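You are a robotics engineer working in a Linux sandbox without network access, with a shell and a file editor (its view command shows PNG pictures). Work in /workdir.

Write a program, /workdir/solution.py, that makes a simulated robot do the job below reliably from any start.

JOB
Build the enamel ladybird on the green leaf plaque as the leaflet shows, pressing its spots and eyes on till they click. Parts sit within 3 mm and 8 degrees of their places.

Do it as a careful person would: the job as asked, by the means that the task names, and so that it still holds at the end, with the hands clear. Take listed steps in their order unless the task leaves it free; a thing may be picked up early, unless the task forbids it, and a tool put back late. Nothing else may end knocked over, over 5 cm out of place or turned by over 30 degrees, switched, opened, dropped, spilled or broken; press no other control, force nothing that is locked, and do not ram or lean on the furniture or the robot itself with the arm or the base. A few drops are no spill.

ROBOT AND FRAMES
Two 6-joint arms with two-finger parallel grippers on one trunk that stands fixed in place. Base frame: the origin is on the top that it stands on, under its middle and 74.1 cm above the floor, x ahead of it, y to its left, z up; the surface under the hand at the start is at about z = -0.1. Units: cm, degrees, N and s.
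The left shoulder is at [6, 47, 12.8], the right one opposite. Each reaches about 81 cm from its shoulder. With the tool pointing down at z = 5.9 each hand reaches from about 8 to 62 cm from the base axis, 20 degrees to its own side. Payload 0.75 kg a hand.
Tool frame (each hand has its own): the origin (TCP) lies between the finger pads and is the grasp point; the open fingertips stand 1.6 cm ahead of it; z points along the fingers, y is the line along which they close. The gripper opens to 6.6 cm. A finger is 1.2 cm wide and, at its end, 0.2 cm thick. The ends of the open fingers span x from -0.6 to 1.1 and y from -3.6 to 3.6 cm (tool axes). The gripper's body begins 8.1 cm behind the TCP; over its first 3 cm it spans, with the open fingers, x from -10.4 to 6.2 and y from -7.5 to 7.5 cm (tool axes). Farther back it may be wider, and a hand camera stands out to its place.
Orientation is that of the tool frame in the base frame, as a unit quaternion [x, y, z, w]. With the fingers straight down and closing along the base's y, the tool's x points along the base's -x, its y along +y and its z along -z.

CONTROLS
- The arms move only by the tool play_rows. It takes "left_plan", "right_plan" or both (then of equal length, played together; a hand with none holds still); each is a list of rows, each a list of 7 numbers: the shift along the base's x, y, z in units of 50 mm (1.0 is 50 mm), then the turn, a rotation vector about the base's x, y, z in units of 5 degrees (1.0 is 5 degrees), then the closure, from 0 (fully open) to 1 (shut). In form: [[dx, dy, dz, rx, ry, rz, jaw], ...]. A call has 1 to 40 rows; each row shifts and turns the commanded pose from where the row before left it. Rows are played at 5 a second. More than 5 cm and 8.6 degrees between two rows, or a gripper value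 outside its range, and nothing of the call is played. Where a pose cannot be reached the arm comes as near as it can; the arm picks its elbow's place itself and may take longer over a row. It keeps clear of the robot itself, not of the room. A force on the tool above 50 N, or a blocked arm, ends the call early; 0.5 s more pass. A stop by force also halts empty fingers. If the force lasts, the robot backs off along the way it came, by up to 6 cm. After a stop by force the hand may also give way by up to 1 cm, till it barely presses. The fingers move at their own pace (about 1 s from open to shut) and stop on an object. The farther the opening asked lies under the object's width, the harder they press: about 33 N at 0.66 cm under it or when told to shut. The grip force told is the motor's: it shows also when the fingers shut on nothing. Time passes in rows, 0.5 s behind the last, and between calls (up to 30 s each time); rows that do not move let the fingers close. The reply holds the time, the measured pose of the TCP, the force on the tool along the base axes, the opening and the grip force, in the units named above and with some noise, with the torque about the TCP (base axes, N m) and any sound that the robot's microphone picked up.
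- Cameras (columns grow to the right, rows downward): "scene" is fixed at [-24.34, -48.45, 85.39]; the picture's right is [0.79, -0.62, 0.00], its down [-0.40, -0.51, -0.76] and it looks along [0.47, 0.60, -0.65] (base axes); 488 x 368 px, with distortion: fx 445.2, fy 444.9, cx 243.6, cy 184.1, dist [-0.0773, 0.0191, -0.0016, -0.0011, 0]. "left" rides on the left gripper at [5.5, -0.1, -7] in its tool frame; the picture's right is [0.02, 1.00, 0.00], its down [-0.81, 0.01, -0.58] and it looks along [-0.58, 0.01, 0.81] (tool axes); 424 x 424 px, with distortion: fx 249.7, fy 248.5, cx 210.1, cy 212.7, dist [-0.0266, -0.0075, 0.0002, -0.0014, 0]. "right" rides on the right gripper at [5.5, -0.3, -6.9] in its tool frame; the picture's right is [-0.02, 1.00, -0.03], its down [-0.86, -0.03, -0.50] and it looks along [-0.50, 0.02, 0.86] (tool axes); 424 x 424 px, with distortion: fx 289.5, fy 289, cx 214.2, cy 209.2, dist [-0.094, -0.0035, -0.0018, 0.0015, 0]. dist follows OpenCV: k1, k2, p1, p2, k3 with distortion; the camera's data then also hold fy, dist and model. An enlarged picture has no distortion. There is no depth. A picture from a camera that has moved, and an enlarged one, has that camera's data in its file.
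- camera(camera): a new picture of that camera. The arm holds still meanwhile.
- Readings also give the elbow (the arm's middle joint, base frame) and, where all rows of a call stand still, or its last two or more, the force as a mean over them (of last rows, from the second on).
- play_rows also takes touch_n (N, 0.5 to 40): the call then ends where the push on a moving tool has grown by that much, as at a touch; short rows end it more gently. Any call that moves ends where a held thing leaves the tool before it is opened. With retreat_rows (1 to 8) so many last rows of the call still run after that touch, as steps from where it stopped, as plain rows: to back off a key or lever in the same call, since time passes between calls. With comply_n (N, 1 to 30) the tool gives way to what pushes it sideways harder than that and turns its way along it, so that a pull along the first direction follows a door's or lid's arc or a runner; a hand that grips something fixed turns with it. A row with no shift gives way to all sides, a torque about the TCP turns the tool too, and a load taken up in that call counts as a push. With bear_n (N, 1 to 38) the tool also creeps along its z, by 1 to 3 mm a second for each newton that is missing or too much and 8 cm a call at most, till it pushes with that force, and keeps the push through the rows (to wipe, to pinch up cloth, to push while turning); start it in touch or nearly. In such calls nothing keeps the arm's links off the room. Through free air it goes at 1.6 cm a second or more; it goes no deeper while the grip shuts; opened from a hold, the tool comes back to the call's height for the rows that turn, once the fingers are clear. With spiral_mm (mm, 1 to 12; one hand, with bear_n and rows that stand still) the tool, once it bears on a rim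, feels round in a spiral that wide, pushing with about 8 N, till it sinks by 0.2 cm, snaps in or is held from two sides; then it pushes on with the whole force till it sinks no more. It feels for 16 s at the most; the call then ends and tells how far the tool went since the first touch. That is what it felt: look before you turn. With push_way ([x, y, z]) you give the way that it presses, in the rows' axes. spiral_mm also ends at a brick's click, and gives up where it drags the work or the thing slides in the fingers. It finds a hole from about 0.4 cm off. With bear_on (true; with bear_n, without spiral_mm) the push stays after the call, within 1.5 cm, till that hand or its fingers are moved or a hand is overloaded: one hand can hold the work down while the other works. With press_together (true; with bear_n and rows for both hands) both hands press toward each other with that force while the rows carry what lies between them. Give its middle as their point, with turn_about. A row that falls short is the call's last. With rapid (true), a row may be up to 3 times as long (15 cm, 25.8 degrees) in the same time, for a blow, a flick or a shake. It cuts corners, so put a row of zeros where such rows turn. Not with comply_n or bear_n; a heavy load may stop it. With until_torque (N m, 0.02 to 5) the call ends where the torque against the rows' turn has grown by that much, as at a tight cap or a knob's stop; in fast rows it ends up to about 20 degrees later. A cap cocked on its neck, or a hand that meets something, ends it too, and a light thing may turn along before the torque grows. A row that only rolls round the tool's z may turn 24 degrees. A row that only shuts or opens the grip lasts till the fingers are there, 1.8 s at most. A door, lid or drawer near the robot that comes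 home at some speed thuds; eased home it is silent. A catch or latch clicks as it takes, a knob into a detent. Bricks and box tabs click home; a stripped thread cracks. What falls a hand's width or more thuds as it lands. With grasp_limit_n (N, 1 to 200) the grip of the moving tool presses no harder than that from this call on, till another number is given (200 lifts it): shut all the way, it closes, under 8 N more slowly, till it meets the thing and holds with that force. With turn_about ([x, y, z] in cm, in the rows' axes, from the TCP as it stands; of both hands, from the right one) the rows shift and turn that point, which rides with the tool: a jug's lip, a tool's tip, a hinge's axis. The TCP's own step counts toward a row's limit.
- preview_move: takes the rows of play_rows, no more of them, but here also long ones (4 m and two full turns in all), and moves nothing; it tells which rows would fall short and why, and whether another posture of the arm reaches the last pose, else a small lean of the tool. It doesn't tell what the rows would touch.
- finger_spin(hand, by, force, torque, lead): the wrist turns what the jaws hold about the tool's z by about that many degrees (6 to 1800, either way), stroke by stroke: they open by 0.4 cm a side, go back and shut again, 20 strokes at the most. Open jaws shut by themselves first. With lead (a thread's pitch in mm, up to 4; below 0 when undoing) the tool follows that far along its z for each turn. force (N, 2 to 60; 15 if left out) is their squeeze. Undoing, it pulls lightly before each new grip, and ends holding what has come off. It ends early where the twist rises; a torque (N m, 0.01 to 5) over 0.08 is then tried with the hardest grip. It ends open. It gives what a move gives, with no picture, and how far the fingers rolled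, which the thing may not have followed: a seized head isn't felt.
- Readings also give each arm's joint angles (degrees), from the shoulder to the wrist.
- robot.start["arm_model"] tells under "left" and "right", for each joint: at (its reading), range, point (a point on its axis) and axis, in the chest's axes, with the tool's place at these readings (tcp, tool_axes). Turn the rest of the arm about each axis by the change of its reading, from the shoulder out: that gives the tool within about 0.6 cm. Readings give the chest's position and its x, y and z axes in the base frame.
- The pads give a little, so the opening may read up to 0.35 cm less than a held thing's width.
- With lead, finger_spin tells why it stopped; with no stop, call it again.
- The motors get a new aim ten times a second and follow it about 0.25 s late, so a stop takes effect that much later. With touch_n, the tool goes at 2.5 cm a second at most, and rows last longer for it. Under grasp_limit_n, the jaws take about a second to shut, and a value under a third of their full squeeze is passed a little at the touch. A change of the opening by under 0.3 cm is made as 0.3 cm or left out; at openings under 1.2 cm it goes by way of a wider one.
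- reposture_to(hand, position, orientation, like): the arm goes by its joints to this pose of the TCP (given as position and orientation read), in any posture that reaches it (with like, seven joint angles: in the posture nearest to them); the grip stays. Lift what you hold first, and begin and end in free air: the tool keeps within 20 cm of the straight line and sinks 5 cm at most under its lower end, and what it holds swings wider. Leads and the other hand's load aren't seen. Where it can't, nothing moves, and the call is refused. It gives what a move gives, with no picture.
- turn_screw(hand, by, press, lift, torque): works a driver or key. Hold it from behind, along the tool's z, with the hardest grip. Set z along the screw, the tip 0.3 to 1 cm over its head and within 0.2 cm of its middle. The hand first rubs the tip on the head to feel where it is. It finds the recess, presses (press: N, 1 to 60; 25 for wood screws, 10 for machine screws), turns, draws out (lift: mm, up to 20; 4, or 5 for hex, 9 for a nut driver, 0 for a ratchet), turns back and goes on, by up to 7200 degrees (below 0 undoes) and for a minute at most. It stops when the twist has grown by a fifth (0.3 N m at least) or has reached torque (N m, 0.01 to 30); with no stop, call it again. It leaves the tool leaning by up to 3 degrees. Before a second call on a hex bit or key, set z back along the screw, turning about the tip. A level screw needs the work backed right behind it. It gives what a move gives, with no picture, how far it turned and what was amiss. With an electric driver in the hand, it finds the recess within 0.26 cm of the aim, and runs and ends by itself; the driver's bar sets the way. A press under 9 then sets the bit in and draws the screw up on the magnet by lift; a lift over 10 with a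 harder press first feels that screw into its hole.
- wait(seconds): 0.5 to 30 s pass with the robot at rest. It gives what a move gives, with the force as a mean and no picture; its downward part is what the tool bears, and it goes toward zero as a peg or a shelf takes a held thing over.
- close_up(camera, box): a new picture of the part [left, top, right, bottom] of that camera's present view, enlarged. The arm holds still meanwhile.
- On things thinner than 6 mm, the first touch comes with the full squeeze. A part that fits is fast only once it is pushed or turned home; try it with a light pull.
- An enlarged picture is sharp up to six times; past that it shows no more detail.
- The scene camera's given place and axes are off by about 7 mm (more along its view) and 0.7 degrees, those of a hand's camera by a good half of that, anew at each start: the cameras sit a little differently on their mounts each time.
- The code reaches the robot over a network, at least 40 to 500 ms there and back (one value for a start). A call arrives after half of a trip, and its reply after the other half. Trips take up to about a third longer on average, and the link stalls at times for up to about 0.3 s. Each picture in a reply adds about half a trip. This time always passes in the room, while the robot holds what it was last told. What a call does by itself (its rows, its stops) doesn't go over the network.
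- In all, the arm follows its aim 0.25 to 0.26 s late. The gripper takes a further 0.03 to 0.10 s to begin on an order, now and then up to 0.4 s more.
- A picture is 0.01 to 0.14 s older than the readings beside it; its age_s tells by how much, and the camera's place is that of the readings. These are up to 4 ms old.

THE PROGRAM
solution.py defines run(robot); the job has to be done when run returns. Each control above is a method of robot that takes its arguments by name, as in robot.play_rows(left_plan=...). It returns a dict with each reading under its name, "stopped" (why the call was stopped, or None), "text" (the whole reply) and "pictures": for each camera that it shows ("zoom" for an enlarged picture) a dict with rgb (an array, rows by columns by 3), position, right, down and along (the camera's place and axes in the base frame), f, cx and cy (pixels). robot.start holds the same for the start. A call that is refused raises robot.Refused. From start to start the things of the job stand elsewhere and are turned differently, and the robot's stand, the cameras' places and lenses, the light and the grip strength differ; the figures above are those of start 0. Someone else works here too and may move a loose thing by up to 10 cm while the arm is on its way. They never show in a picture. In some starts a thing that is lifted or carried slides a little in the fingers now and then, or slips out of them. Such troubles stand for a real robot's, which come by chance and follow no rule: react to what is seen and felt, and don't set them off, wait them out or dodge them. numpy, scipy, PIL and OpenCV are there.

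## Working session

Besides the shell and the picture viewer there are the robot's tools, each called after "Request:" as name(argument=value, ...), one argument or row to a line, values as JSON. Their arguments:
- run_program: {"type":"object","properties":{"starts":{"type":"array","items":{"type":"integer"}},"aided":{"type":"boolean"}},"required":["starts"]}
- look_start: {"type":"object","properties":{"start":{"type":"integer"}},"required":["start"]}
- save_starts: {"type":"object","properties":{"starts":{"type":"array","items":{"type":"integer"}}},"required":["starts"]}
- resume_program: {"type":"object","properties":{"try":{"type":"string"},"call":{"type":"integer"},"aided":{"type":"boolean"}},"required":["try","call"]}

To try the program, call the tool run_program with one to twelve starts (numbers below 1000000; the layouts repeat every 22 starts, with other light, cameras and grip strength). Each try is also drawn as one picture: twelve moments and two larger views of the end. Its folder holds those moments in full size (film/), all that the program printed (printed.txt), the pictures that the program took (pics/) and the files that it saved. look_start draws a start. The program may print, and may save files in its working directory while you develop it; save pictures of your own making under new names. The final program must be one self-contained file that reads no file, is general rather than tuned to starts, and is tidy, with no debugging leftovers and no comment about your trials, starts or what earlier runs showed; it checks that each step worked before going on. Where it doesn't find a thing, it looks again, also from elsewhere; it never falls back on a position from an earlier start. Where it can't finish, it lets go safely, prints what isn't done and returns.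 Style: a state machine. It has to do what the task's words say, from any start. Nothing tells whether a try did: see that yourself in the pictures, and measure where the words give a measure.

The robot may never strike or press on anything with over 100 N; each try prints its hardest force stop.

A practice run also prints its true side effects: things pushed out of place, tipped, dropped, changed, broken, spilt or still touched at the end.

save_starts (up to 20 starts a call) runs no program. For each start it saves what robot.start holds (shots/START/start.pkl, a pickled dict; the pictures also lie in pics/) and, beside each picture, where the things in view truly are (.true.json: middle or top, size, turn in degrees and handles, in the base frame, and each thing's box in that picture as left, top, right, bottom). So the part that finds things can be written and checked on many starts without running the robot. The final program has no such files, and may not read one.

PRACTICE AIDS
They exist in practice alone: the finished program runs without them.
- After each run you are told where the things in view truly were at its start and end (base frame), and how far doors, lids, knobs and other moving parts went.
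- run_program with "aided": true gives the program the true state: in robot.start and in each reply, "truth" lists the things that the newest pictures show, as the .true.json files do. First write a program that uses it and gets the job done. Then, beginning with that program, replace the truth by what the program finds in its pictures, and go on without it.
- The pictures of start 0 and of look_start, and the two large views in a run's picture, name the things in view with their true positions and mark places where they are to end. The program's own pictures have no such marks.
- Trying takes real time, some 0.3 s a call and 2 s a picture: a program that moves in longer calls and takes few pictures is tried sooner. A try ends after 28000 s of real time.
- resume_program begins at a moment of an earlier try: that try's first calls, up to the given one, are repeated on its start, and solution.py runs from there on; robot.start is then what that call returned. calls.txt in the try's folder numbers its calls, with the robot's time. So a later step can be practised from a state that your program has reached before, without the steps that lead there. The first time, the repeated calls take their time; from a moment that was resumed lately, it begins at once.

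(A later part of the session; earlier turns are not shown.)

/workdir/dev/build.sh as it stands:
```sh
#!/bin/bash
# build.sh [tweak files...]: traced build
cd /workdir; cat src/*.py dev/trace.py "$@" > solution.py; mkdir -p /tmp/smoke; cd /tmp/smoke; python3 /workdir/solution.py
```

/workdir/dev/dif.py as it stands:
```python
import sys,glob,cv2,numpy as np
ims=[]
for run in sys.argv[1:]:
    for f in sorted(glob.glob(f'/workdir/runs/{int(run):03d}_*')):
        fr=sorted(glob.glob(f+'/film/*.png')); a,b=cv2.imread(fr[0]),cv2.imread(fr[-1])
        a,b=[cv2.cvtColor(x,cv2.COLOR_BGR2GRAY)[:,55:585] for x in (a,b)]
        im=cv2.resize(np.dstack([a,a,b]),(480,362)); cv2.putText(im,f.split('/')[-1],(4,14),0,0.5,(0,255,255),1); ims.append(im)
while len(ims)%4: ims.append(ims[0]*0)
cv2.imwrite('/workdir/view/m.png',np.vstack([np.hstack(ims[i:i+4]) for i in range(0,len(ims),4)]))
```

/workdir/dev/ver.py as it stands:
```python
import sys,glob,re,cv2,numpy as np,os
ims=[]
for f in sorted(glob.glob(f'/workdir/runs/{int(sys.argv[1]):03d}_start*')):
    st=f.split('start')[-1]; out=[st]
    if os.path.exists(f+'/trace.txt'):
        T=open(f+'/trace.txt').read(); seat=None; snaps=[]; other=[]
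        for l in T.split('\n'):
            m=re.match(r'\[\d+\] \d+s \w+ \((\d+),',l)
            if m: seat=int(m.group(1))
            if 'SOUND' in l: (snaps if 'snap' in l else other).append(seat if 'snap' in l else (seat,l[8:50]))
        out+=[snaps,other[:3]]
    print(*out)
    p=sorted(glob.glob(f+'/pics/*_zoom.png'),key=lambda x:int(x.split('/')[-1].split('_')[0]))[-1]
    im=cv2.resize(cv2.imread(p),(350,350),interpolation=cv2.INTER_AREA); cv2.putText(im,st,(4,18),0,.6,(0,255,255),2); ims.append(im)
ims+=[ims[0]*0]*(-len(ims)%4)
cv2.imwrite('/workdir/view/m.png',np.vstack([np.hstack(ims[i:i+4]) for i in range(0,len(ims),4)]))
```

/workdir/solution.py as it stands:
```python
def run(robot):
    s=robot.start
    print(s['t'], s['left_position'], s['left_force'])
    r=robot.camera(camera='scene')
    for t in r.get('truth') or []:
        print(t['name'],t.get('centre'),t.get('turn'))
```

View /workdir/view/m.png

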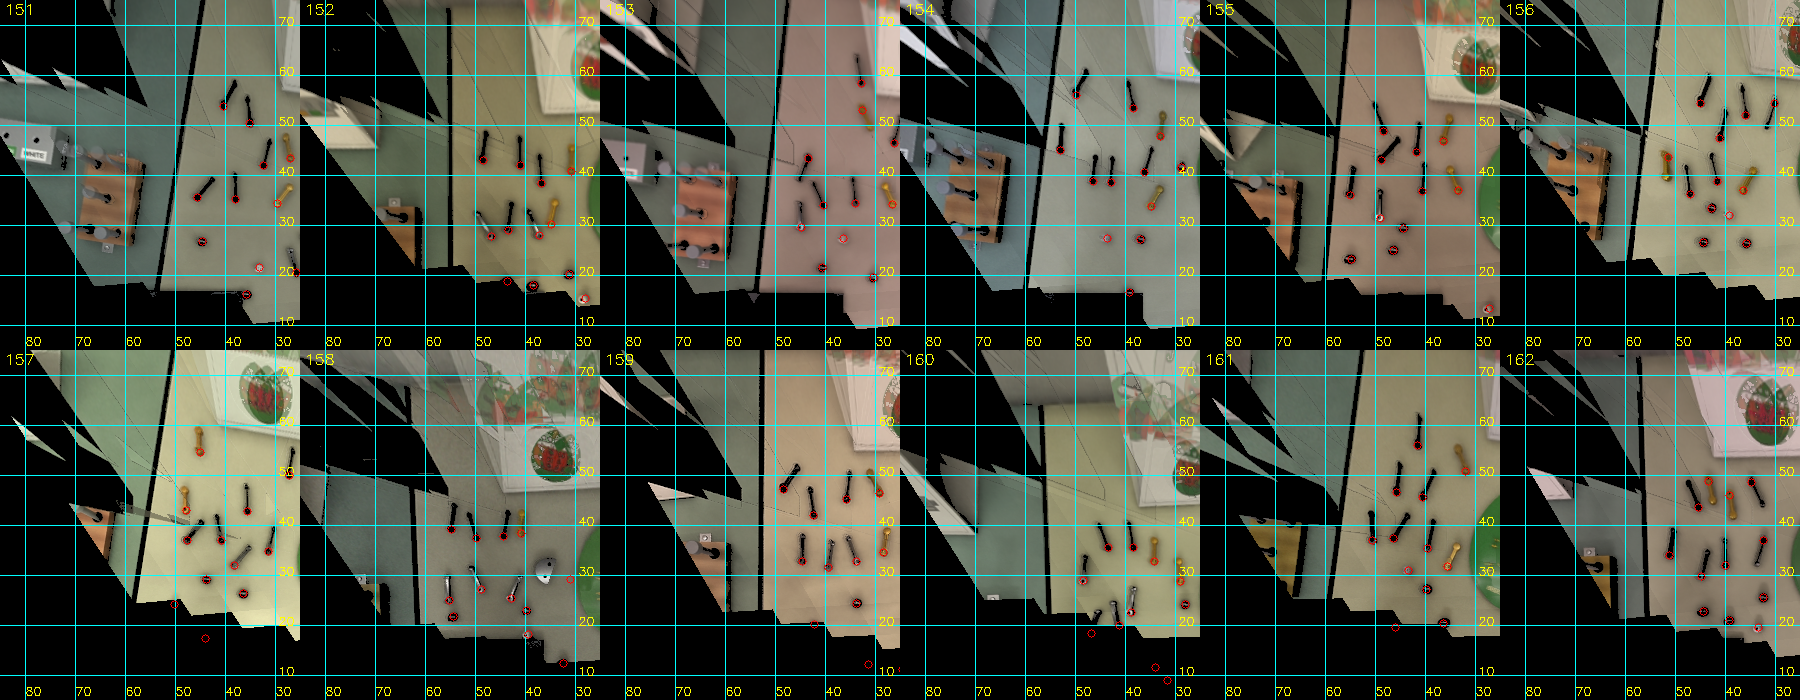

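```bash
cd /workdir/dev; cp -r ../src src_030; ./build.sh && echo ok; python -m pyflakes ../solution.py 2>&1 | head -3
```

```text
ok
python3.13: No module named pyflakes
```

Request:
run_program(
  starts=[153,134,126,163,164,165,166,167,168,169,170,171],
)

```text
start 153: the program ran to its end; ended at 2347 s after 1623 calls; force stops 0; side effects: none; picture: runs/030_start153/film.png
truly, at the start (base frame, cm): leaf plaque middle [39.1, 9.6, 1.2], turned -108.0 degrees; ladybird leg middle [31.9, 44.8, 0.0], turned 2.0 degrees; ladybird leg middle [36.1, 41.3, 0.0], turned 25.0 degrees; ladybird leg middle [36.9, 34.4, 0.0], turned 7.0 degrees; ladybird leg middle [48.9, 25.9, 0.0], turned -16.0 degrees; ladybird leg middle [60.7, 33.5, 0.0], turned 10.0 degrees; ladybird leg middle [41.4, 44.3, 0.0], turned 160.0 degrees; ladybird feeler middle [51.4, 32.1, 0.0], turned -156.0 degrees; ladybird feeler middle [36.2, 27.5, 0.0], turned 25.0 degrees; right wing case middle [20.2, -10.5, 0.0], turned -135.0 degrees; left wing case middle [32.1, -19.1, 0.0], turned -103.0 degrees; ladybird collar middle [34.5, -10.5, 0.0], turned 98.0 degrees; ladybird head middle [40.4, -10.0, 0.0], turned 74.0 degrees; ladybird spot middle [21.7, 40.6, 0.1], turned 113.0 degrees; ladybird spot middle [19.9, 30.4, 0.1], turned 34.0 degrees; ladybird spot middle [40.9, -21.9, 0.1], turned 73.0 degrees
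truly, at the end (base frame, cm): leaf plaque middle [38.6, 10.0, 1.2], turned -109.0 degrees; ladybird leg middle [34.1, 17.2, 0.8], turned 100.0 degrees; ladybird leg middle [41.8, 15.1, 0.8], turned 43.0 degrees; ladybird leg middle [38.3, 16.9, 0.8], turned 71.0 degrees; ladybird leg middle [38.1, 4.1, 0.8], turned -81.0 degrees; ladybird leg middle [30.6, 7.1, 0.8], turned -138.0 degrees; ladybird leg middle [34.2, 4.7, 0.8], turned -109.0 degrees; ladybird feeler middle [45.8, 5.2, 0.8], turned -47.0 degrees; ladybird feeler middle [47.2, 9.5, 0.8], turned 10.0 degrees; right wing case middle [34.5, 8.6, 1.9], turned -109.0 degrees; left wing case middle [36.2, 13.7, 1.9], turned -110.0 degrees; ladybird collar middle [41.4, 9.1, 1.9], turned -109.0 degrees; ladybird head middle [44.1, 8.2, 1.9], turned -108.0 degrees; ladybird spot middle [32.6, 13.8, 3.1], turned 146.0 degrees; ladybird spot middle [35.8, 13.4, 3.1], turned 85.0 degrees; ladybird spot middle [31.6, 10.8, 3.1], turned 54.0 degrees
736 relocate 9; 1063 press_top 13; 1139 press_top 14; 1262 press_top 15; 1375 press_top 16; 2307s real

start 134: the program ran to its end; ended at 2170 s after 1618 calls; force stops 0; side effects: none; picture: runs/030_start134/film.png
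truly, at the start (base frame, cm): leaf plaque middle [41.0, 14.4, 1.9], turned -87.0 degrees; ladybird leg middle [51.6, 31.2, 0.5], turned 161.0 degrees; ladybird leg middle [38.2, 47.5, 0.5], turned 8.0 degrees; ladybird leg middle [40.6, 42.4, 0.5], turned 13.0 degrees; ladybird leg middle [56.0, 44.4, 0.5], turned -21.0 degrees; ladybird leg middle [49.3, 40.8, 0.5], turned -12.0 degrees; ladybird leg middle [53.9, 36.6, 0.5], turned 9.0 degrees; ladybird feeler middle [38.3, 35.6, 0.5], turned -28.0 degrees; ladybird feeler middle [41.0, 51.6, 0.5], turned -179.0 degrees; right wing case middle [26.0, -3.3, 0.6], turned -103.0 degrees; left wing case middle [31.8, -13.7, 0.6], turned -95.0 degrees; ladybird collar middle [43.9, -4.9, 0.6], turned -88.0 degrees; ladybird head middle [36.6, -4.2, 0.6], turned -122.0 degrees; ladybird spot middle [26.2, 44.5, 0.7], turned 109.0 degrees; ladybird spot middle [26.1, 36.0, 0.7], turned 84.0 degrees; ladybird spot middle [33.0, 42.8, 0.7], turned 76.0 degrees
truly, at the end (base frame, cm): leaf plaque middle [41.0, 14.5, 1.9], turned -87.0 degrees; ladybird leg middle [38.6, 7.4, 1.4], turned -87.0 degrees; ladybird leg middle [38.0, 21.3, 1.4], turned 92.0 degrees; ladybird leg middle [33.4, 20.0, 1.4], turned 123.0 degrees; ladybird leg middle [42.2, 20.8, 1.4], turned 65.0 degrees; ladybird leg middle [42.8, 8.3, 1.4], turned -59.0 degrees; ladybird leg middle [34.0, 8.3, 1.4], turned -118.0 degrees; ladybird feeler middle [50.0, 17.4, 1.4], turned 31.0 degrees; ladybird feeler middle [50.1, 12.5, 1.4], turned -25.0 degrees; right wing case middle [37.4, 11.4, 2.6], turned -87.0 degrees; left wing case middle [37.1, 17.2, 2.6], turned -87.0 degrees; ladybird collar middle [44.2, 14.7, 2.6], turned -87.0 degrees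; ladybird head middle [47.2, 14.8, 2.6], turned -89.0 degrees; ladybird spot middle [33.4, 15.8, 3.9], turned 80.0 degrees; ladybird spot middle [40.5, 16.4, 3.9], turned 55.0 degrees; ladybird spot middle [36.8, 16.8, 3.9], turned 48.0 degrees
252 relocate 2; 1124 press_top 14; 1329 press_top 16; 1449 press_top 17; 2340s real

start 126: the program ran to its end; ended at 2045 s after 1450 calls; force stops 0; side effects: none; picture: runs/030_start126/film.png
truly, at the start (base frame, cm): leaf plaque middle [35.3, 21.0, 1.3], turned -101.0 degrees; ladybird leg middle [40.7, 56.0, -0.1], turned -7.0 degrees; ladybird leg middle [37.9, 48.1, -0.1], turned -30.0 degrees; ladybird leg middle [35.8, 43.4, -0.1], turned 10.0 degrees; ladybird leg middle [56.3, 45.7, -0.1], turned -36.0 degrees; ladybird leg middle [48.5, 46.7, -0.1], turned -5.0 degrees; ladybird leg middle [57.7, 39.0, -0.1], turned 3.0 degrees; ladybird feeler middle [35.7, 37.3, -0.1], turned -1.0 degrees; ladybird feeler middle [44.3, 36.3, -0.1], turned -10.0 degrees; right wing case middle [18.2, 5.7, 0.0], turned 84.0 degrees; left wing case middle [24.4, -6.9, 0.0], turned 73.0 degrees; ladybird collar middle [33.3, 2.1, 0.0], turned -108.0 degrees; ladybird head middle [35.6, -8.7, 0.0], turned -71.0 degrees; ladybird spot middle [22.5, 48.4, 0.1], turned 87.0 degrees; ladybird spot middle [51.7, -8.7, 0.1], turned 58.0 degrees; ladybird spot middle [27.9, 44.3, 0.1], turned 98.0 degrees
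truly, at the end (base frame, cm): leaf plaque middle [35.3, 21.0, 1.3], turned -101.0 degrees; ladybird leg middle [29.2, 28.3, 0.9], turned 109.0 degrees; ladybird leg middle [31.3, 14.6, 0.9], turned -101.0 degrees; ladybird leg middle [38.0, 26.9, 0.9], turned 51.0 degrees; ladybird leg middle [33.9, 28.5, 0.9], turned 79.0 degrees; ladybird leg middle [35.6, 14.4, 0.9], turned -74.0 degrees; ladybird leg middle [27.0, 16.7, 0.9], turned -131.0 degrees; ladybird feeler middle [44.8, 21.7, 0.9], turned 17.0 degrees; ladybird feeler middle [43.9, 16.8, 0.9], turned -39.0 degrees; right wing case middle [31.0, 18.8, 2.0], turned -101.0 degrees; left wing case middle [32.1, 24.7, 2.0], turned -101.0 degrees; ladybird collar middle [38.4, 20.4, 2.0], turned -101.0 degrees; ladybird head middle [41.5, 19.8, 2.0], turned -101.0 degrees; ladybird spot middle [28.2, 24.2, 3.4], turned 72.0 degrees; ladybird spot middle [34.5, 19.1, 3.4], turned -162.0 degrees; ladybird spot middle [35.2, 23.1, 3.4], turned 58.0 degrees
1890s real

start 163: the program ran to its end; ended at 2586 s after 1721 calls; force stops 0; side effects: none; picture: runs/030_start163/film.png
truly, at the start (base frame, cm): leaf plaque middle [30.9, 11.8, 1.0], turned -56.0 degrees; ladybird leg middle [31.9, 47.3, -0.3], turned -4.0 degrees; ladybird leg middle [43.3, 34.6, -0.3], turned -1.0 degrees; ladybird leg middle [31.8, 36.1, -0.3], turned -5.0 degrees; ladybird leg middle [43.7, 48.5, -0.3], turned 36.0 degrees; ladybird leg middle [41.0, 41.5, -0.3], turned 26.0 degrees; ladybird leg middle [40.9, 37.6, -0.3], turned 6.0 degrees; ladybird feeler middle [34.5, 32.2, -0.3], turned -8.0 degrees; ladybird feeler middle [29.5, 44.0, -0.3], turned 3.0 degrees; right wing case middle [26.6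, -19.0, -0.2], turned -101.0 degrees; left wing case middle [25.9, -8.6, -0.2], turned -106.0 degrees; ladybird collar middle [37.3, -10.6, -0.2], turned -90.0 degrees; ladybird head middle [41.1, -15.2, -0.2], turned -106.0 degrees; ladybird spot middle [54.2, -5.6, -0.1], turned 136.0 degrees; ladybird spot middle [56.4, -12.1, -0.1], turned 113.0 degrees; ladybird spot middle [22.8, 42.0, -0.1], turned 63.0 degrees
truly, at the end (base frame, cm): leaf plaque middle [30.8, 12.0, 1.0], turned -56.0 degrees; ladybird leg middle [35.2, 8.0, 0.6], turned -29.0 degrees; ladybird leg middle [28.3, 3.9, 0.6], turned -86.0 degrees; ladybird leg middle [32.3, 5.3, 0.6], turned -57.0 degrees; ladybird leg middle [25.2, 16.0, 0.6], turned 123.0 degrees; ladybird leg middle [28.8, 17.6, 0.6], turned 95.0 degrees; ladybird leg middle [22.4, 12.7, 0.6], turned 153.0 degrees; ladybird feeler middle [39.0, 14.8, 0.6], turned 5.0 degrees; ladybird feeler middle [36.6, 18.5, 0.6], turned 61.0 degrees; right wing case middle [29.5, 7.8, 1.7], turned -57.0 degrees; left wing case middle [26.5, 12.3, 1.7], turned -57.0 degrees; ladybird collar middle [33.3, 13.7, 1.7], turned -56.0 degrees; ladybird head middle [35.6, 15.2, 1.7], turned -55.0 degrees; ladybird spot middle [31.5, 10.3, 2.9], turned -131.0 degrees; ladybird spot middle [26.0, 6.9, 2.9], turned 84.0 degrees; ladybird spot middle [24.3, 9.5, 2.9], turned 38.0 degrees
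157 search 0; STOP 259 stopped in row 12 (left hand): the held thing left the tool; the commanded pose is now the measured one
260 slipped 1; 261 lost 1; 261 find_fallen 1; 437 relocate 4; STOP 562 stopped in row 9 (left hand): the held thing left the tool; the commanded pose is now the measured one
562 lost 6; 562 find_fallen 6; STOP 784 stopped in row 8 (right hand): the held thing left the tool; the commanded pose is now the measured one
784 lost 9; 784 find_fallen 9; 1615 press_top 18; 2229s real

start 164: the program ran to its end; ended at 2167 s after 1591 calls; force stops 0; side effects: none; picture: runs/030_start164/film.png
truly, at the start (base frame, cm): leaf plaque middle [32.0, 14.9, 0.9], turned -110.0 degrees; ladybird leg middle [33.1, 48.8, -0.5], turned 15.0 degrees; ladybird leg middle [39.0, 43.3, -0.5], turned -30.0 degrees; ladybird leg middle [35.9, 37.5, -0.5], turned -4.0 degrees; ladybird leg middle [42.8, 48.7, -0.5], turned -35.0 degrees; ladybird leg middle [49.6, 41.5, -0.5], turned -3.0 degrees; ladybird leg middle [46.6, 33.1, -0.5], turned 11.0 degrees; ladybird feeler middle [33.2, 31.5, -0.5], turned 22.0 degrees; ladybird feeler middle [46.2, 28.0, -0.5], turned 40.0 degrees; right wing case middle [19.8, -5.4, -0.4], turned -98.0 degrees; left wing case middle [20.2, -13.1, -0.4], turned -96.0 degrees; ladybird collar middle [30.3, -8.1, -0.4], turned -77.0 degrees; ladybird head middle [34.0, -17.0, -0.4], turned -76.0 degrees; ladybird spot middle [31.4, 42.4, -0.3], turned 108.0 degrees; ladybird spot middle [35.2, -8.7, -0.3], turned 70.0 degrees; ladybird spot middle [14.8, 30.2, -0.3], turned 111.0 degrees
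truly, at the end (base frame, cm): leaf plaque middle [31.9, 15.0, 0.9], turned -110.0 degrees; ladybird leg middle [35.3, 20.2, 0.4], turned 42.0 degrees; ladybird leg middle [31.2, 8.9, 0.4], turned -82.0 degrees; ladybird leg middle [31.7, 22.1, 0.4], turned 71.0 degrees; ladybird leg middle [27.2, 22.6, 0.4], turned 101.0 degrees; ladybird leg middle [23.5, 12.1, 0.4], turned -140.0 degrees; ladybird leg middle [27.2, 9.6, 0.4], turned -109.0 degrees; ladybird feeler middle [40.8, 14.2, 0.4], turned 8.0 degrees; ladybird feeler middle [39.3, 9.8, 0.4], turned -48.0 degrees; right wing case middle [27.6, 13.6, 1.5], turned -110.0 degrees; left wing case middle [29.4, 18.8, 1.5], turned -110.0 degrees; ladybird collar middle [34.8, 13.9, 1.5], turned -110.0 degrees; ladybird head middle [37.6, 12.9, 1.5], turned -110.0 degrees; ladybird spot middle [32.1, 16.9, 2.8], turned 88.0 degrees; ladybird spot middle [24.7, 15.8, 2.8], turned 51.0 degrees; ladybird spot middle [25.8, 18.9, 2.8], turned 141.0 degrees
931 find_fallen 12; 942 press_top 12; 1071 press_top 14; 1172 press_top 15; 1270 press_top 16; 1377 press_top 17; 1454 press_top 18; 1563 press_top 19; 2483s real

start 165: the program ran to its end; ended at 2234 s after 1598 calls; force stops 0; side effects: none; picture: runs/030_start165/film.png
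truly, at the start (base frame, cm): leaf plaque middle [39.0, 14.3, 1.2], turned -81.0 degrees; ladybird leg middle [31.9, 46.7, -0.2], turned 15.0 degrees; ladybird leg middle [39.1, 31.3, -0.2], turned -15.0 degrees; ladybird leg middle [33.8, 38.5, -0.2], turned -19.0 degrees; ladybird leg middle [56.2, 49.7, -0.2], turned -40.0 degrees; ladybird leg middle [49.0, 43.3, -0.2], turned 5.0 degrees; ladybird leg middle [31.9, 29.2, -0.2], turned 171.0 degrees; ladybird feeler middle [35.2, 42.2, -0.2], turned -178.0 degrees; ladybird feeler middle [43.8, 33.7, -0.2], turned -6.0 degrees; right wing case middle [32.9, -17.2, -0.2], turned -88.0 degrees; left wing case middle [30.6, -4.7, -0.2], turned -67.0 degrees; ladybird collar middle [41.8, -7.0, -0.2], turned -89.0 degrees; ladybird head middle [44.1, -16.7, -0.2], turned -88.0 degrees; ladybird spot middle [28.8, 50.0, 0.0], turned 36.0 degrees; ladybird spot middle [26.1, 41.1, 0.0], turned 91.0 degrees; ladybird spot middle [59.8, -12.9, 0.0], turned 71.0 degrees
truly, at the end (base frame, cm): leaf plaque middle [39.0, 14.3, 1.2], turned -81.0 degrees; ladybird leg middle [39.6, 20.9, 0.7], turned 71.0 degrees; ladybird leg middle [35.2, 20.9, 0.7], turned 99.0 degrees; ladybird leg middle [41.5, 8.3, 0.7], turned -53.0 degrees; ladybird leg middle [32.7, 7.4, 0.7], turned -111.0 degrees; ladybird leg middle [37.4, 6.9, 0.7], turned -81.0 degrees; ladybird leg middle [30.8, 19.0, 0.7], turned 128.0 degrees; ladybird feeler middle [48.6, 13.4, 0.7], turned -19.0 degrees; ladybird feeler middle [47.8, 18.2, 0.7], turned 38.0 degrees; right wing case middle [35.7, 10.8, 1.9], turned -81.0 degrees; left wing case middle [34.8, 16.7, 1.9], turned -81.0 degrees; ladybird collar middle [42.2, 14.9, 1.9], turned -81.0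 degrees; ladybird head middle [45.3, 15.4, 1.9], turned -81.0 degrees; ladybird spot middle [38.3, 16.2, 3.2], turned 14.0 degrees; ladybird spot middle [31.2, 14.9, 3.2], turned 100.0 degrees; ladybird spot middle [38.9, 12.3, 3.2], turned -159.0 degrees
147 search 0; 1466 press_top 18; 1576 press_top 19; 2072s real

start 166: the program ran to its end; ended at 2623 s after 1592 calls; force stops 1, the hardest at 50 N; side effects: none; picture: runs/030_start166/film.png
truly, at the start (base frame, cm): leaf plaque middle [33.1, 20.4, 1.0], turned -93.0 degrees; ladybird leg middle [40.0, 51.2, -0.3], turned 12.0 degrees; ladybird leg middle [31.6, 46.6, -0.3], turned 4.0 degrees; ladybird leg middle [29.8, 40.4, -0.3], turned 15.0 degrees; ladybird leg middle [55.4, 37.9, -0.3], turned 17.0 degrees; ladybird leg middle [44.9, 46.7, -0.3], turned 14.0 degrees; ladybird leg middle [41.4, 39.6, -0.3], turned -16.0 degrees; ladybird feeler middle [28.5, 34.6, -0.3], turned -12.0 degrees; ladybird feeler middle [43.5, 33.4, -0.3], turned -14.0 degrees; right wing case middle [18.2, -14.9, -0.3], turned -122.0 degrees; left wing case middle [21.4, 0.5, -0.3], turned -110.0 degrees; ladybird collar middle [35.0, -6.5, -0.3], turned -82.0 degrees; ladybird head middle [33.6, -16.5, -0.3], turned -66.0 degrees; ladybird spot middle [33.6, 53.2, -0.1], turned 107.0 degrees; ladybird spot middle [55.7, -15.5, -0.1], turned 136.0 degrees; ladybird spot middle [14.9, 33.3, -0.1], turned 78.0 degrees
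truly, at the end (base frame, cm): leaf plaque middle [33.3, 20.1, 1.0], turned -93.0 degrees; ladybird leg middle [34.6, 13.8, 0.6], turned -65.0 degrees; ladybird leg middle [35.1, 26.1, 0.6], turned 59.0 degrees; ladybird leg middle [26.5, 26.2, 0.6], turned 117.0 degrees; ladybird leg middle [26.0, 14.7, 0.6], turned -123.0 degrees; ladybird leg middle [31.0, 27.1, 0.6], turned 87.0 degrees; ladybird leg middle [30.4, 13.3, 0.6], turned -93.0 degrees; ladybird feeler middle [42.2, 17.2, 0.6], turned -31.0 degrees; ladybird feeler middle [42.4, 22.1, 0.6], turned 26.0 degrees; right wing case middle [29.6, 17.4, 1.7], turned -93.0 degrees; left wing case middle [29.9, 23.1, 1.7], turned -93.0 degrees; ladybird collar middle [36.5, 19.9, 1.7], turned -93.0 degrees; ladybird head middle [39.5, 19.7, 1.7], turned -93.0 degrees; ladybird spot middle [33.0, 22.0, 3.0], turned 72.0 degrees; ladybird spot middle [32.8, 18.2, 3.0], turned 73.0 degrees; ladybird spot middle [25.9, 18.8, 3.0], turned 44.0 degrees
148 search 0; 959 relocate 12; STOP 1035 stopped in row 1 (left hand): the force on the tool passed its limit at 50 N (the readings are from after the stop); the commanded pose is now the measured one
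1336 press_top 16; 2440s real

start 167: the program ran to its end; ended at 2224 s after 1560 calls; force stops 0; side effects: none; picture: runs/030_start167/film.png
truly, at the start (base frame, cm): leaf plaque middle [33.6, 16.1, 1.7], turned -67.0 degrees; ladybird leg middle [42.9, 48.7, 0.4], turned -23.0 degrees; ladybird leg middle [34.6, 40.5, 0.4], turned 11.0 degrees; ladybird leg middle [39.2, 35.6, 0.4], turned -1.0 degrees; ladybird leg middle [47.4, 28.3, 0.4], turned -177.0 degrees; ladybird leg middle [54.1, 38.8, 0.4], turned -17.0 degrees; ladybird leg middle [48.0, 32.6, 0.4], turned -12.0 degrees; ladybird feeler middle [39.6, 31.8, 0.4], turned 0.0 degrees; ladybird feeler middle [49.6, 48.4, 0.4], turned 150.0 degrees; right wing case middle [33.0, -17.9, 0.4], turned -52.0 degrees; left wing case middle [32.3, -4.6, 0.4], turned -69.0 degrees; ladybird collar middle [44.3, -18.6, 0.4], turned -89.0 degrees; ladybird head middle [41.7, -8.6, 0.4], turned -93.0 degrees; ladybird spot middle [18.6, 36.0, 0.6], turned 141.0 degrees; ladybird spot middle [17.1, 30.2, 0.6], turned 127.0 degrees; ladybird spot middle [26.9, 40.6, 0.6], turned 112.0 degrees
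truly, at the end (base frame, cm): leaf plaque middle [33.7, 16.1, 1.7], turned -67.0 degrees; ladybird leg middle [25.2, 18.6, 1.3], turned 142.0 degrees; ladybird leg middle [28.7, 21.3, 1.3], turned 113.0 degrees; ladybird leg middle [32.7, 22.2, 1.3], turned 85.0 degrees; ladybird leg middle [37.3, 11.2, 1.3], turned -39.0 degrees; ladybird leg middle [29.5, 8.4, 1.3], turned -97.0 degrees; ladybird leg middle [33.9, 8.9, 1.3], turned -67.0 degrees; ladybird feeler middle [42.6, 17.4, 1.3], turned -5.0 degrees; ladybird feeler middle [40.8, 21.6, 1.3], turned 51.0 degrees; right wing case middle [31.4, 12.1, 2.4], turned -67.0 degrees; left wing case middle [29.3, 17.3, 2.4], turned -67.0 degrees; ladybird collar middle [36.5, 17.3, 2.4], turned -67.0 degrees; ladybird head middle [39.2, 18.5, 2.4], turned -67.0 degrees; ladybird spot middle [27.7, 11.8, 3.6], turned 97.0 degrees; ladybird spot middle [29.2, 16.8, 3.7], turned 152.0 degrees; ladybird spot middle [32.6, 17.7, 3.6], turned 106.0 degrees
246 relocate 2; STOP 926 stopped in row 19 (right hand): the held thing left the tool; the commanded pose is now the measured one
927 lost 11; 927 find_fallen 11; 1951s real

start 168: the program ran to its end; ended at 2587 s after 1629 calls; force stops 0; side effects: none; picture: runs/030_start168/film.png
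truly, at the start (base frame, cm): leaf plaque middle [33.9, 13.6, 1.7], turned -94.0 degrees; ladybird leg middle [28.8, 48.0, 0.3], turned 19.0 degrees; ladybird leg middle [29.3, 42.8, 0.3], turned -13.0 degrees; ladybird leg middle [28.3, 37.0, 0.3], turned 8.0 degrees; ladybird leg middle [44.0, 49.7, 0.3], turned -15.0 degrees; ladybird leg middle [37.3, 47.4, 0.3], turned -14.0 degrees; ladybird leg middle [37.3, 42.4, 0.3], turned -12.0 degrees; ladybird feeler middle [31.6, 31.4, 0.3], turned -2.0 degrees; ladybird feeler middle [48.0, 31.1, 0.3], turned -49.0 degrees; right wing case middle [34.6, -16.2, 0.4], turned -53.0 degrees; left wing case middle [27.3, -2.2, 0.4], turned -96.0 degrees; ladybird collar middle [43.0, -9.5, 0.4], turned -88.0 degrees; ladybird head middle [37.2, -5.4, 0.4], turned -82.0 degrees; ladybird spot middle [12.4, 33.2, 0.5], turned 54.0 degrees; ladybird spot middle [21.6, 33.6, 0.5], turned 132.0 degrees; ladybird spot middle [15.6, 30.0, 0.5], turned 147.0 degrees
truly, at the end (base frame, cm): leaf plaque middle [33.9, 13.6, 1.7], turned -94.0 degrees; ladybird leg middle [27.3, 19.7, 1.2], turned 117.0 degrees; ladybird leg middle [26.5, 8.5, 1.2], turned -124.0 degrees; ladybird leg middle [35.8, 19.6, 1.2], turned 58.0 degrees; ladybird leg middle [31.7, 20.6, 1.2], turned 86.0 degrees; ladybird leg middle [30.9, 7.0, 1.2], turned -93.0 degrees; ladybird leg middle [35.0, 7.4, 1.2], turned -66.0 degrees; ladybird feeler middle [43.0, 15.4, 1.2], turned 24.0 degrees; ladybird feeler middle [42.7, 10.7, 1.2], turned -30.0 degrees; right wing case middle [30.1, 11.0, 2.4], turned -94.0 degrees; left wing case middle [30.5, 16.7, 2.4], turned -94.0 degrees; ladybird collar middle [37.1, 13.4, 2.4], turned -94.0 degrees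; ladybird head middle [40.1, 13.2, 2.4], turned -93.0 degrees; ladybird spot middle [26.8, 15.8, 3.6], turned 20.0 degrees; ladybird spot middle [33.7, 15.6, 3.6], turned 129.0 degrees; ladybird spot middle [30.2, 16.3, 3.6], turned 173.0 degrees
1374 relocate 17; 2331s real

start 169: the program ran to its end; ended at 2351 s after 1647 calls; force stops 0; side effects: none; picture: runs/030_start169/film.png
truly, at the start (base frame, cm): leaf plaque middle [36.1, 10.6, 1.8], turned -90.0 degrees; ladybird leg middle [36.8, 46.2, 0.4], turned -6.0 degrees; ladybird leg middle [35.0, 42.4, 0.4], turned 18.0 degrees; ladybird leg middle [35.3, 33.8, 0.4], turned -36.0 degrees; ladybird leg middle [37.9, 27.7, 0.4], turned 21.0 degrees; ladybird leg middle [52.1, 36.0, 0.4], turned -22.0 degrees; ladybird leg middle [49.8, 32.6, 0.4], turned -1.0 degrees; ladybird feeler middle [56.8, 41.4, 0.4], turned -6.0 degrees; ladybird feeler middle [48.7, 26.5, 0.4], turned 0.0 degrees; right wing case middle [26.0, -17.3, 0.4], turned -93.0 degrees; left wing case middle [30.9, -7.3, 0.4], turned -115.0 degrees; ladybird collar middle [43.2, -9.4, 0.4], turned -100.0 degrees; ladybird head middle [37.2, -17.8, 0.4], turned -103.0 degrees; ladybird spot middle [16.6, 36.9, 0.6], turned 67.0 degrees; ladybird spot middle [27.9, 42.6, 0.6], turned 70.0 degrees; ladybird spot middle [20.5, 35.7, 0.6], turned 90.0 degrees
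truly, at the end (base frame, cm): leaf plaque middle [30.8, 11.1, 1.8], turned -89.0 degrees; ladybird leg middle [27.9, 18.3, 1.3], turned 90.0 degrees; ladybird leg middle [23.3, 17.1, 1.3], turned 121.0 degrees; ladybird leg middle [32.5, 4.7, 1.3], turned -61.0 degrees; ladybird leg middle [32.2, 17.6, 1.3], turned 63.0 degrees; ladybird leg middle [28.1, 4.0, 1.3], turned -89.0 degrees; ladybird leg middle [23.4, 5.0, 1.3], turned -120.0 degrees; ladybird feeler middle [40.1, 13.8, 1.3], turned 29.0 degrees; ladybird feeler middle [40.1, 8.7, 1.3], turned -28.0 degrees; right wing case middle [27.0, 8.1, 2.5], turned -89.0 degrees; left wing case middle [26.9, 14.1, 2.5], turned -89.0 degrees; ladybird collar middle [34.1, 11.1, 2.5], turned -89.0 degrees; ladybird head middle [37.2, 11.2, 2.5], turned -89.0 degrees; ladybird spot middle [30.4, 9.1, 3.9], turned 39.0 degrees; ladybird spot middle [26.6, 13.6, 3.9], turned 42.0 degrees; ladybird spot middle [23.1, 12.8, 3.9], turned 90.0 degrees
156 search 0; 194 follow_plaque 0; 1617 press_top 19; 2279s real

start 170: the program ran to its end; ended at 2328 s after 1614 calls; force stops 0; side effects: none; picture: runs/030_start170/film.png
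truly, at the start (base frame, cm): leaf plaque middle [35.3, 21.0, 1.3], turned -101.0 degrees; ladybird leg middle [40.7, 56.0, -0.1], turned -7.0 degrees; ladybird leg middle [37.9, 48.1, -0.1], turned -30.0 degrees; ladybird leg middle [35.8, 43.4, -0.1], turned 10.0 degrees; ladybird leg middle [56.3, 45.7, -0.1], turned -36.0 degrees; ladybird leg middle [48.5, 46.7, -0.1], turned -5.0 degrees; ladybird leg middle [57.7, 39.0, -0.1], turned 3.0 degrees; ladybird feeler middle [35.7, 37.3, -0.1], turned -1.0 degrees; ladybird feeler middle [44.3, 36.3, -0.1], turned -10.0 degrees; right wing case middle [18.2, 5.7, 0.0], turned 84.0 degrees; left wing case middle [24.4, -6.9, 0.0], turned 73.0 degrees; ladybird collar middle [33.3, 2.1, 0.0], turned -108.0 degrees; ladybird head middle [35.6, -8.8, 0.0], turned -71.0 degrees; ladybird spot middle [22.5, 48.4, 0.1], turned 87.0 degrees; ladybird spot middle [51.7, -8.7, 0.1], turned 58.0 degrees; ladybird spot middle [27.9, 44.3, 0.1], turned 98.0 degrees
truly, at the end (base frame, cm): leaf plaque middle [35.3, 21.0, 1.3], turned -101.0 degrees; ladybird leg middle [35.5, 14.5, 0.9], turned -74.0 degrees; ladybird leg middle [31.1, 14.7, 0.9], turned -102.0 degrees; ladybird leg middle [38.0, 27.0, 0.9], turned 51.0 degrees; ladybird leg middle [34.0, 28.4, 0.9], turned 79.0 degrees; ladybird leg middle [29.2, 28.3, 0.9], turned 109.0 degrees; ladybird leg middle [26.9, 16.7, 0.9], turned -131.0 degrees; ladybird feeler middle [43.8, 16.8, 0.9], turned -39.0 degrees; ladybird feeler middle [44.9, 21.6, 0.9], turned 17.0 degrees; right wing case middle [30.9, 18.9, 2.0], turned -101.0 degrees; left wing case middle [32.2, 24.7, 2.0], turned -101.0 degrees; ladybird collar middle [38.5, 20.4, 2.0], turned -101.0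 degrees; ladybird head middle [41.6, 19.7, 2.0], turned -102.0 degrees; ladybird spot middle [28.2, 24.2, 3.4], turned 68.0 degrees; ladybird spot middle [34.5, 19.1, 3.4], turned -152.0 degrees; ladybird spot middle [35.3, 23.1, 3.4], turned 66.0 degrees
914 press_top 12; 988 press_top 13; 1017 relocate 14; 1073 press_top 14; 1187 press_top 15; 1294 find_fallen 16; 1304 press_top 16; 1420 press_top 17; 2314s real

start 171: the program ran to its end; ended at 2101 s after 1615 calls; force stops 0; side effects: none; picture: runs/030_start171/film.png
truly, at the start (base frame, cm): leaf plaque middle [37.6, 13.1, 1.4], turned -86.0 degrees; ladybird leg middle [35.8, 45.9, 0.0], turned -14.0 degrees; ladybird leg middle [33.5, 38.8, 0.0], turned 0.0 degrees; ladybird leg middle [32.1, 33.2, 0.0], turned -14.0 degrees; ladybird leg middle [45.9, 41.8, 0.0], turned 30.0 degrees; ladybird leg middle [47.9, 27.1, 0.0], turned -13.0 degrees; ladybird leg middle [35.2, 28.6, 0.0], turned -14.0 degrees; ladybird feeler middle [41.3, 34.3, 0.0], turned -20.0 degrees; ladybird feeler middle [52.7, 36.5, 0.0], turned 0.0 degrees; right wing case middle [17.6, -16.9, 0.0], turned -85.0 degrees; left wing case middle [30.3, -5.4, 0.0], turned -86.0 degrees; ladybird collar middle [41.9, -12.3, 0.0], turned -143.0 degrees; ladybird head middle [34.3, -21.1, 0.0], turned -77.0 degrees; ladybird spot middle [20.6, 45.1, 0.2], turned 76.0 degrees; ladybird spot middle [19.8, 32.6, 0.2], turned 65.0 degrees; ladybird spot middle [26.6, 36.2, 0.2], turned 47.0 degrees
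truly, at the end (base frame, cm): leaf plaque middle [37.6, 13.1, 1.4], turned -86.0 degrees; ladybird leg middle [38.7, 19.6, 0.9], turned 66.0 degrees; ladybird leg middle [35.4, 5.9, 0.9], turned -86.0 degrees; ladybird leg middle [39.5, 6.9, 0.9], turned -58.0 degrees; ladybird leg middle [29.9, 18.5, 0.9], turned 124.0 degrees; ladybird leg middle [30.6, 6.8, 0.9], turned -116.0 degrees; ladybird leg middle [34.4, 20.1, 0.9], turned 94.0 degrees; ladybird feeler middle [47.0, 11.3, 0.9], turned -24.0 degrees; ladybird feeler middle [46.7, 16.2, 0.9], turned 32.0 degrees; right wing case middle [34.0, 9.9, 2.1], turned -86.0 degrees; left wing case middle [33.6, 15.8, 2.1], turned -86.0 degrees; ladybird collar middle [40.9, 13.4, 2.1], turned -85.0 degrees; ladybird head middle [44.0, 13.5, 2.1], turned -86.0 degrees; ladybird spot middle [33.7, 10.3, 3.4], turned 44.0 degrees; ladybird spot middle [29.9, 14.4, 3.4], turned 97.0 degrees; ladybird spot middle [37.1, 15.1, 3.4], turned 20.0 degrees
STOP 822 stopped in row 7 (right hand): the held thing left the tool; the commanded pose is now the measured one
822 lost 11; 824 find_fallen 11; 1236 press_top 16; 1363 press_top 17; 1470 press_top 18; 1581 press_top 19; 2059s real
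```

```bash
cd /workdir/dev; python ver.py 30 | cut -c1-120; cp ../view/m.png ../view/n.png; python dif.py 30; grep -n "STOP" -B14 -A8 ../runs/030_start166/trace.txt | cut -c1-200
```

```text
126 [12, 13, 14, 15, 16, 17, 18, 19] []
134 [12, 13, 14, 15, 16, 17, 18, 19] []
153 [12, 13, 14, 15, 16, 17, 18, 19] []
163 [12, 13, 14, 15, 16, 17, 18, 19] [(9, '784 heard: thud'), (16, '1405 right hand out of reach, approached a')]
164 [12, 13, 14, 15, 16, 17, 18, 19] []
165 [12, 13, 14, 15, 16, 17, 18, 19] [(0, '113 left hand out of reach, approached as '), (0, '114 left hand out of reach
166 [12, 13, 14, 15, 16, 17, 18, 19] []
167 [12, 13, 14, 15, 16, 17, 18, 19] [(13, '1078 heard: pop')]
168 [12, 13, 14, 15, 16, 17, 18, 19] [(16, '1285 right hand out of reach, approached a')]
169 [12, 13, 14, 15, 16, 17, 18, 19] []
170 [12, 13, 14, 15, 16, 17, 18, 19] []
171 [12, 13, 14, 15, 16, 17, 18, 19] []
413-  push 0 [0.   0.01 0.02] [-1.2  0.5  0.3] 1.84
414-[1012] 1302s release (12, 'spot')
415-  jaws 2.69 -> 2.74 [-0.1   0.09  0.01  0.21  0.22  0.  ]
416-[1015] 1307s check (12, 'spot')
417-  #1018 _sight_plaque sup 0.80/688 x [ 0.01 -0.    0.01  0.06]
418-  #1019 check sup 0.85/262 x [-0.02  0.01  0.01 -0.13  0.09 -0.84]
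419-[1018] 1309s tick_off (12, 'spot')
420-[1018] 1309s choose (13, 'spot')
421-   left [11.98 28.49 -0.12] yaw -60 grip -60 tilt 0 at [0.  0.  0.3] skew 0 open 3.4 None
422-[1019] 1310s pick (13, 'spot')
423-  #1023 _sight_loose sup 0.82/174 x [ 0.09 -0.08 -0.01]
424-  #1026 _sight_loose sup 0.92/228 x [-0.03  0.    0.05]
425-  lower gate 1.00: 16@179 13@135 14@102 32@68 11@37 24@34 7@21 7@16 4@4 turned [ 0.1  -0.04 -0.38] stretch 22
426-  #1035 _sight_loose sup 0.89/239 x [0.01 0.02 0.05]
427:  STOP 1035 stopped in row 1 (left hand): the force on the tool passed its limit at 50 N (the readings are from after the stop); the commanded pose is now the measured one
428-  jaws 0.00 -> 1.8 [-0.06  0.06 -0.01  0.03  0.27 -0.11]
429-[1038] 1329s fit (13, 'spot')
430-  #1041 fitted sup 0.90/203 x [ 0.02 -0.01 -0.01  0.08 -0.21 -0.  ]
431-  #1041 fitted sup 0.86/199 x [ 0.02 -0.01 -0.01  0.18 -0.23  0.  ]
432-  #1042 _sight_plaque sup 0.89/377 x [-0.01 -0.03 -0.06 -0.14]
433-  #1045 fitted sup 0.92/208 x [ 0.01 -0.01 -0.    0.05 -0.16  0.  ]
434-  #1045 fitted sup 0.90/209 x [ 0.01 -0.01 -0.    0.08 -0.17 -0.  ]
435-  #1046 _sight_plaque sup 0.84/405 x [-0.01  0.   -0.04  0.03]
```

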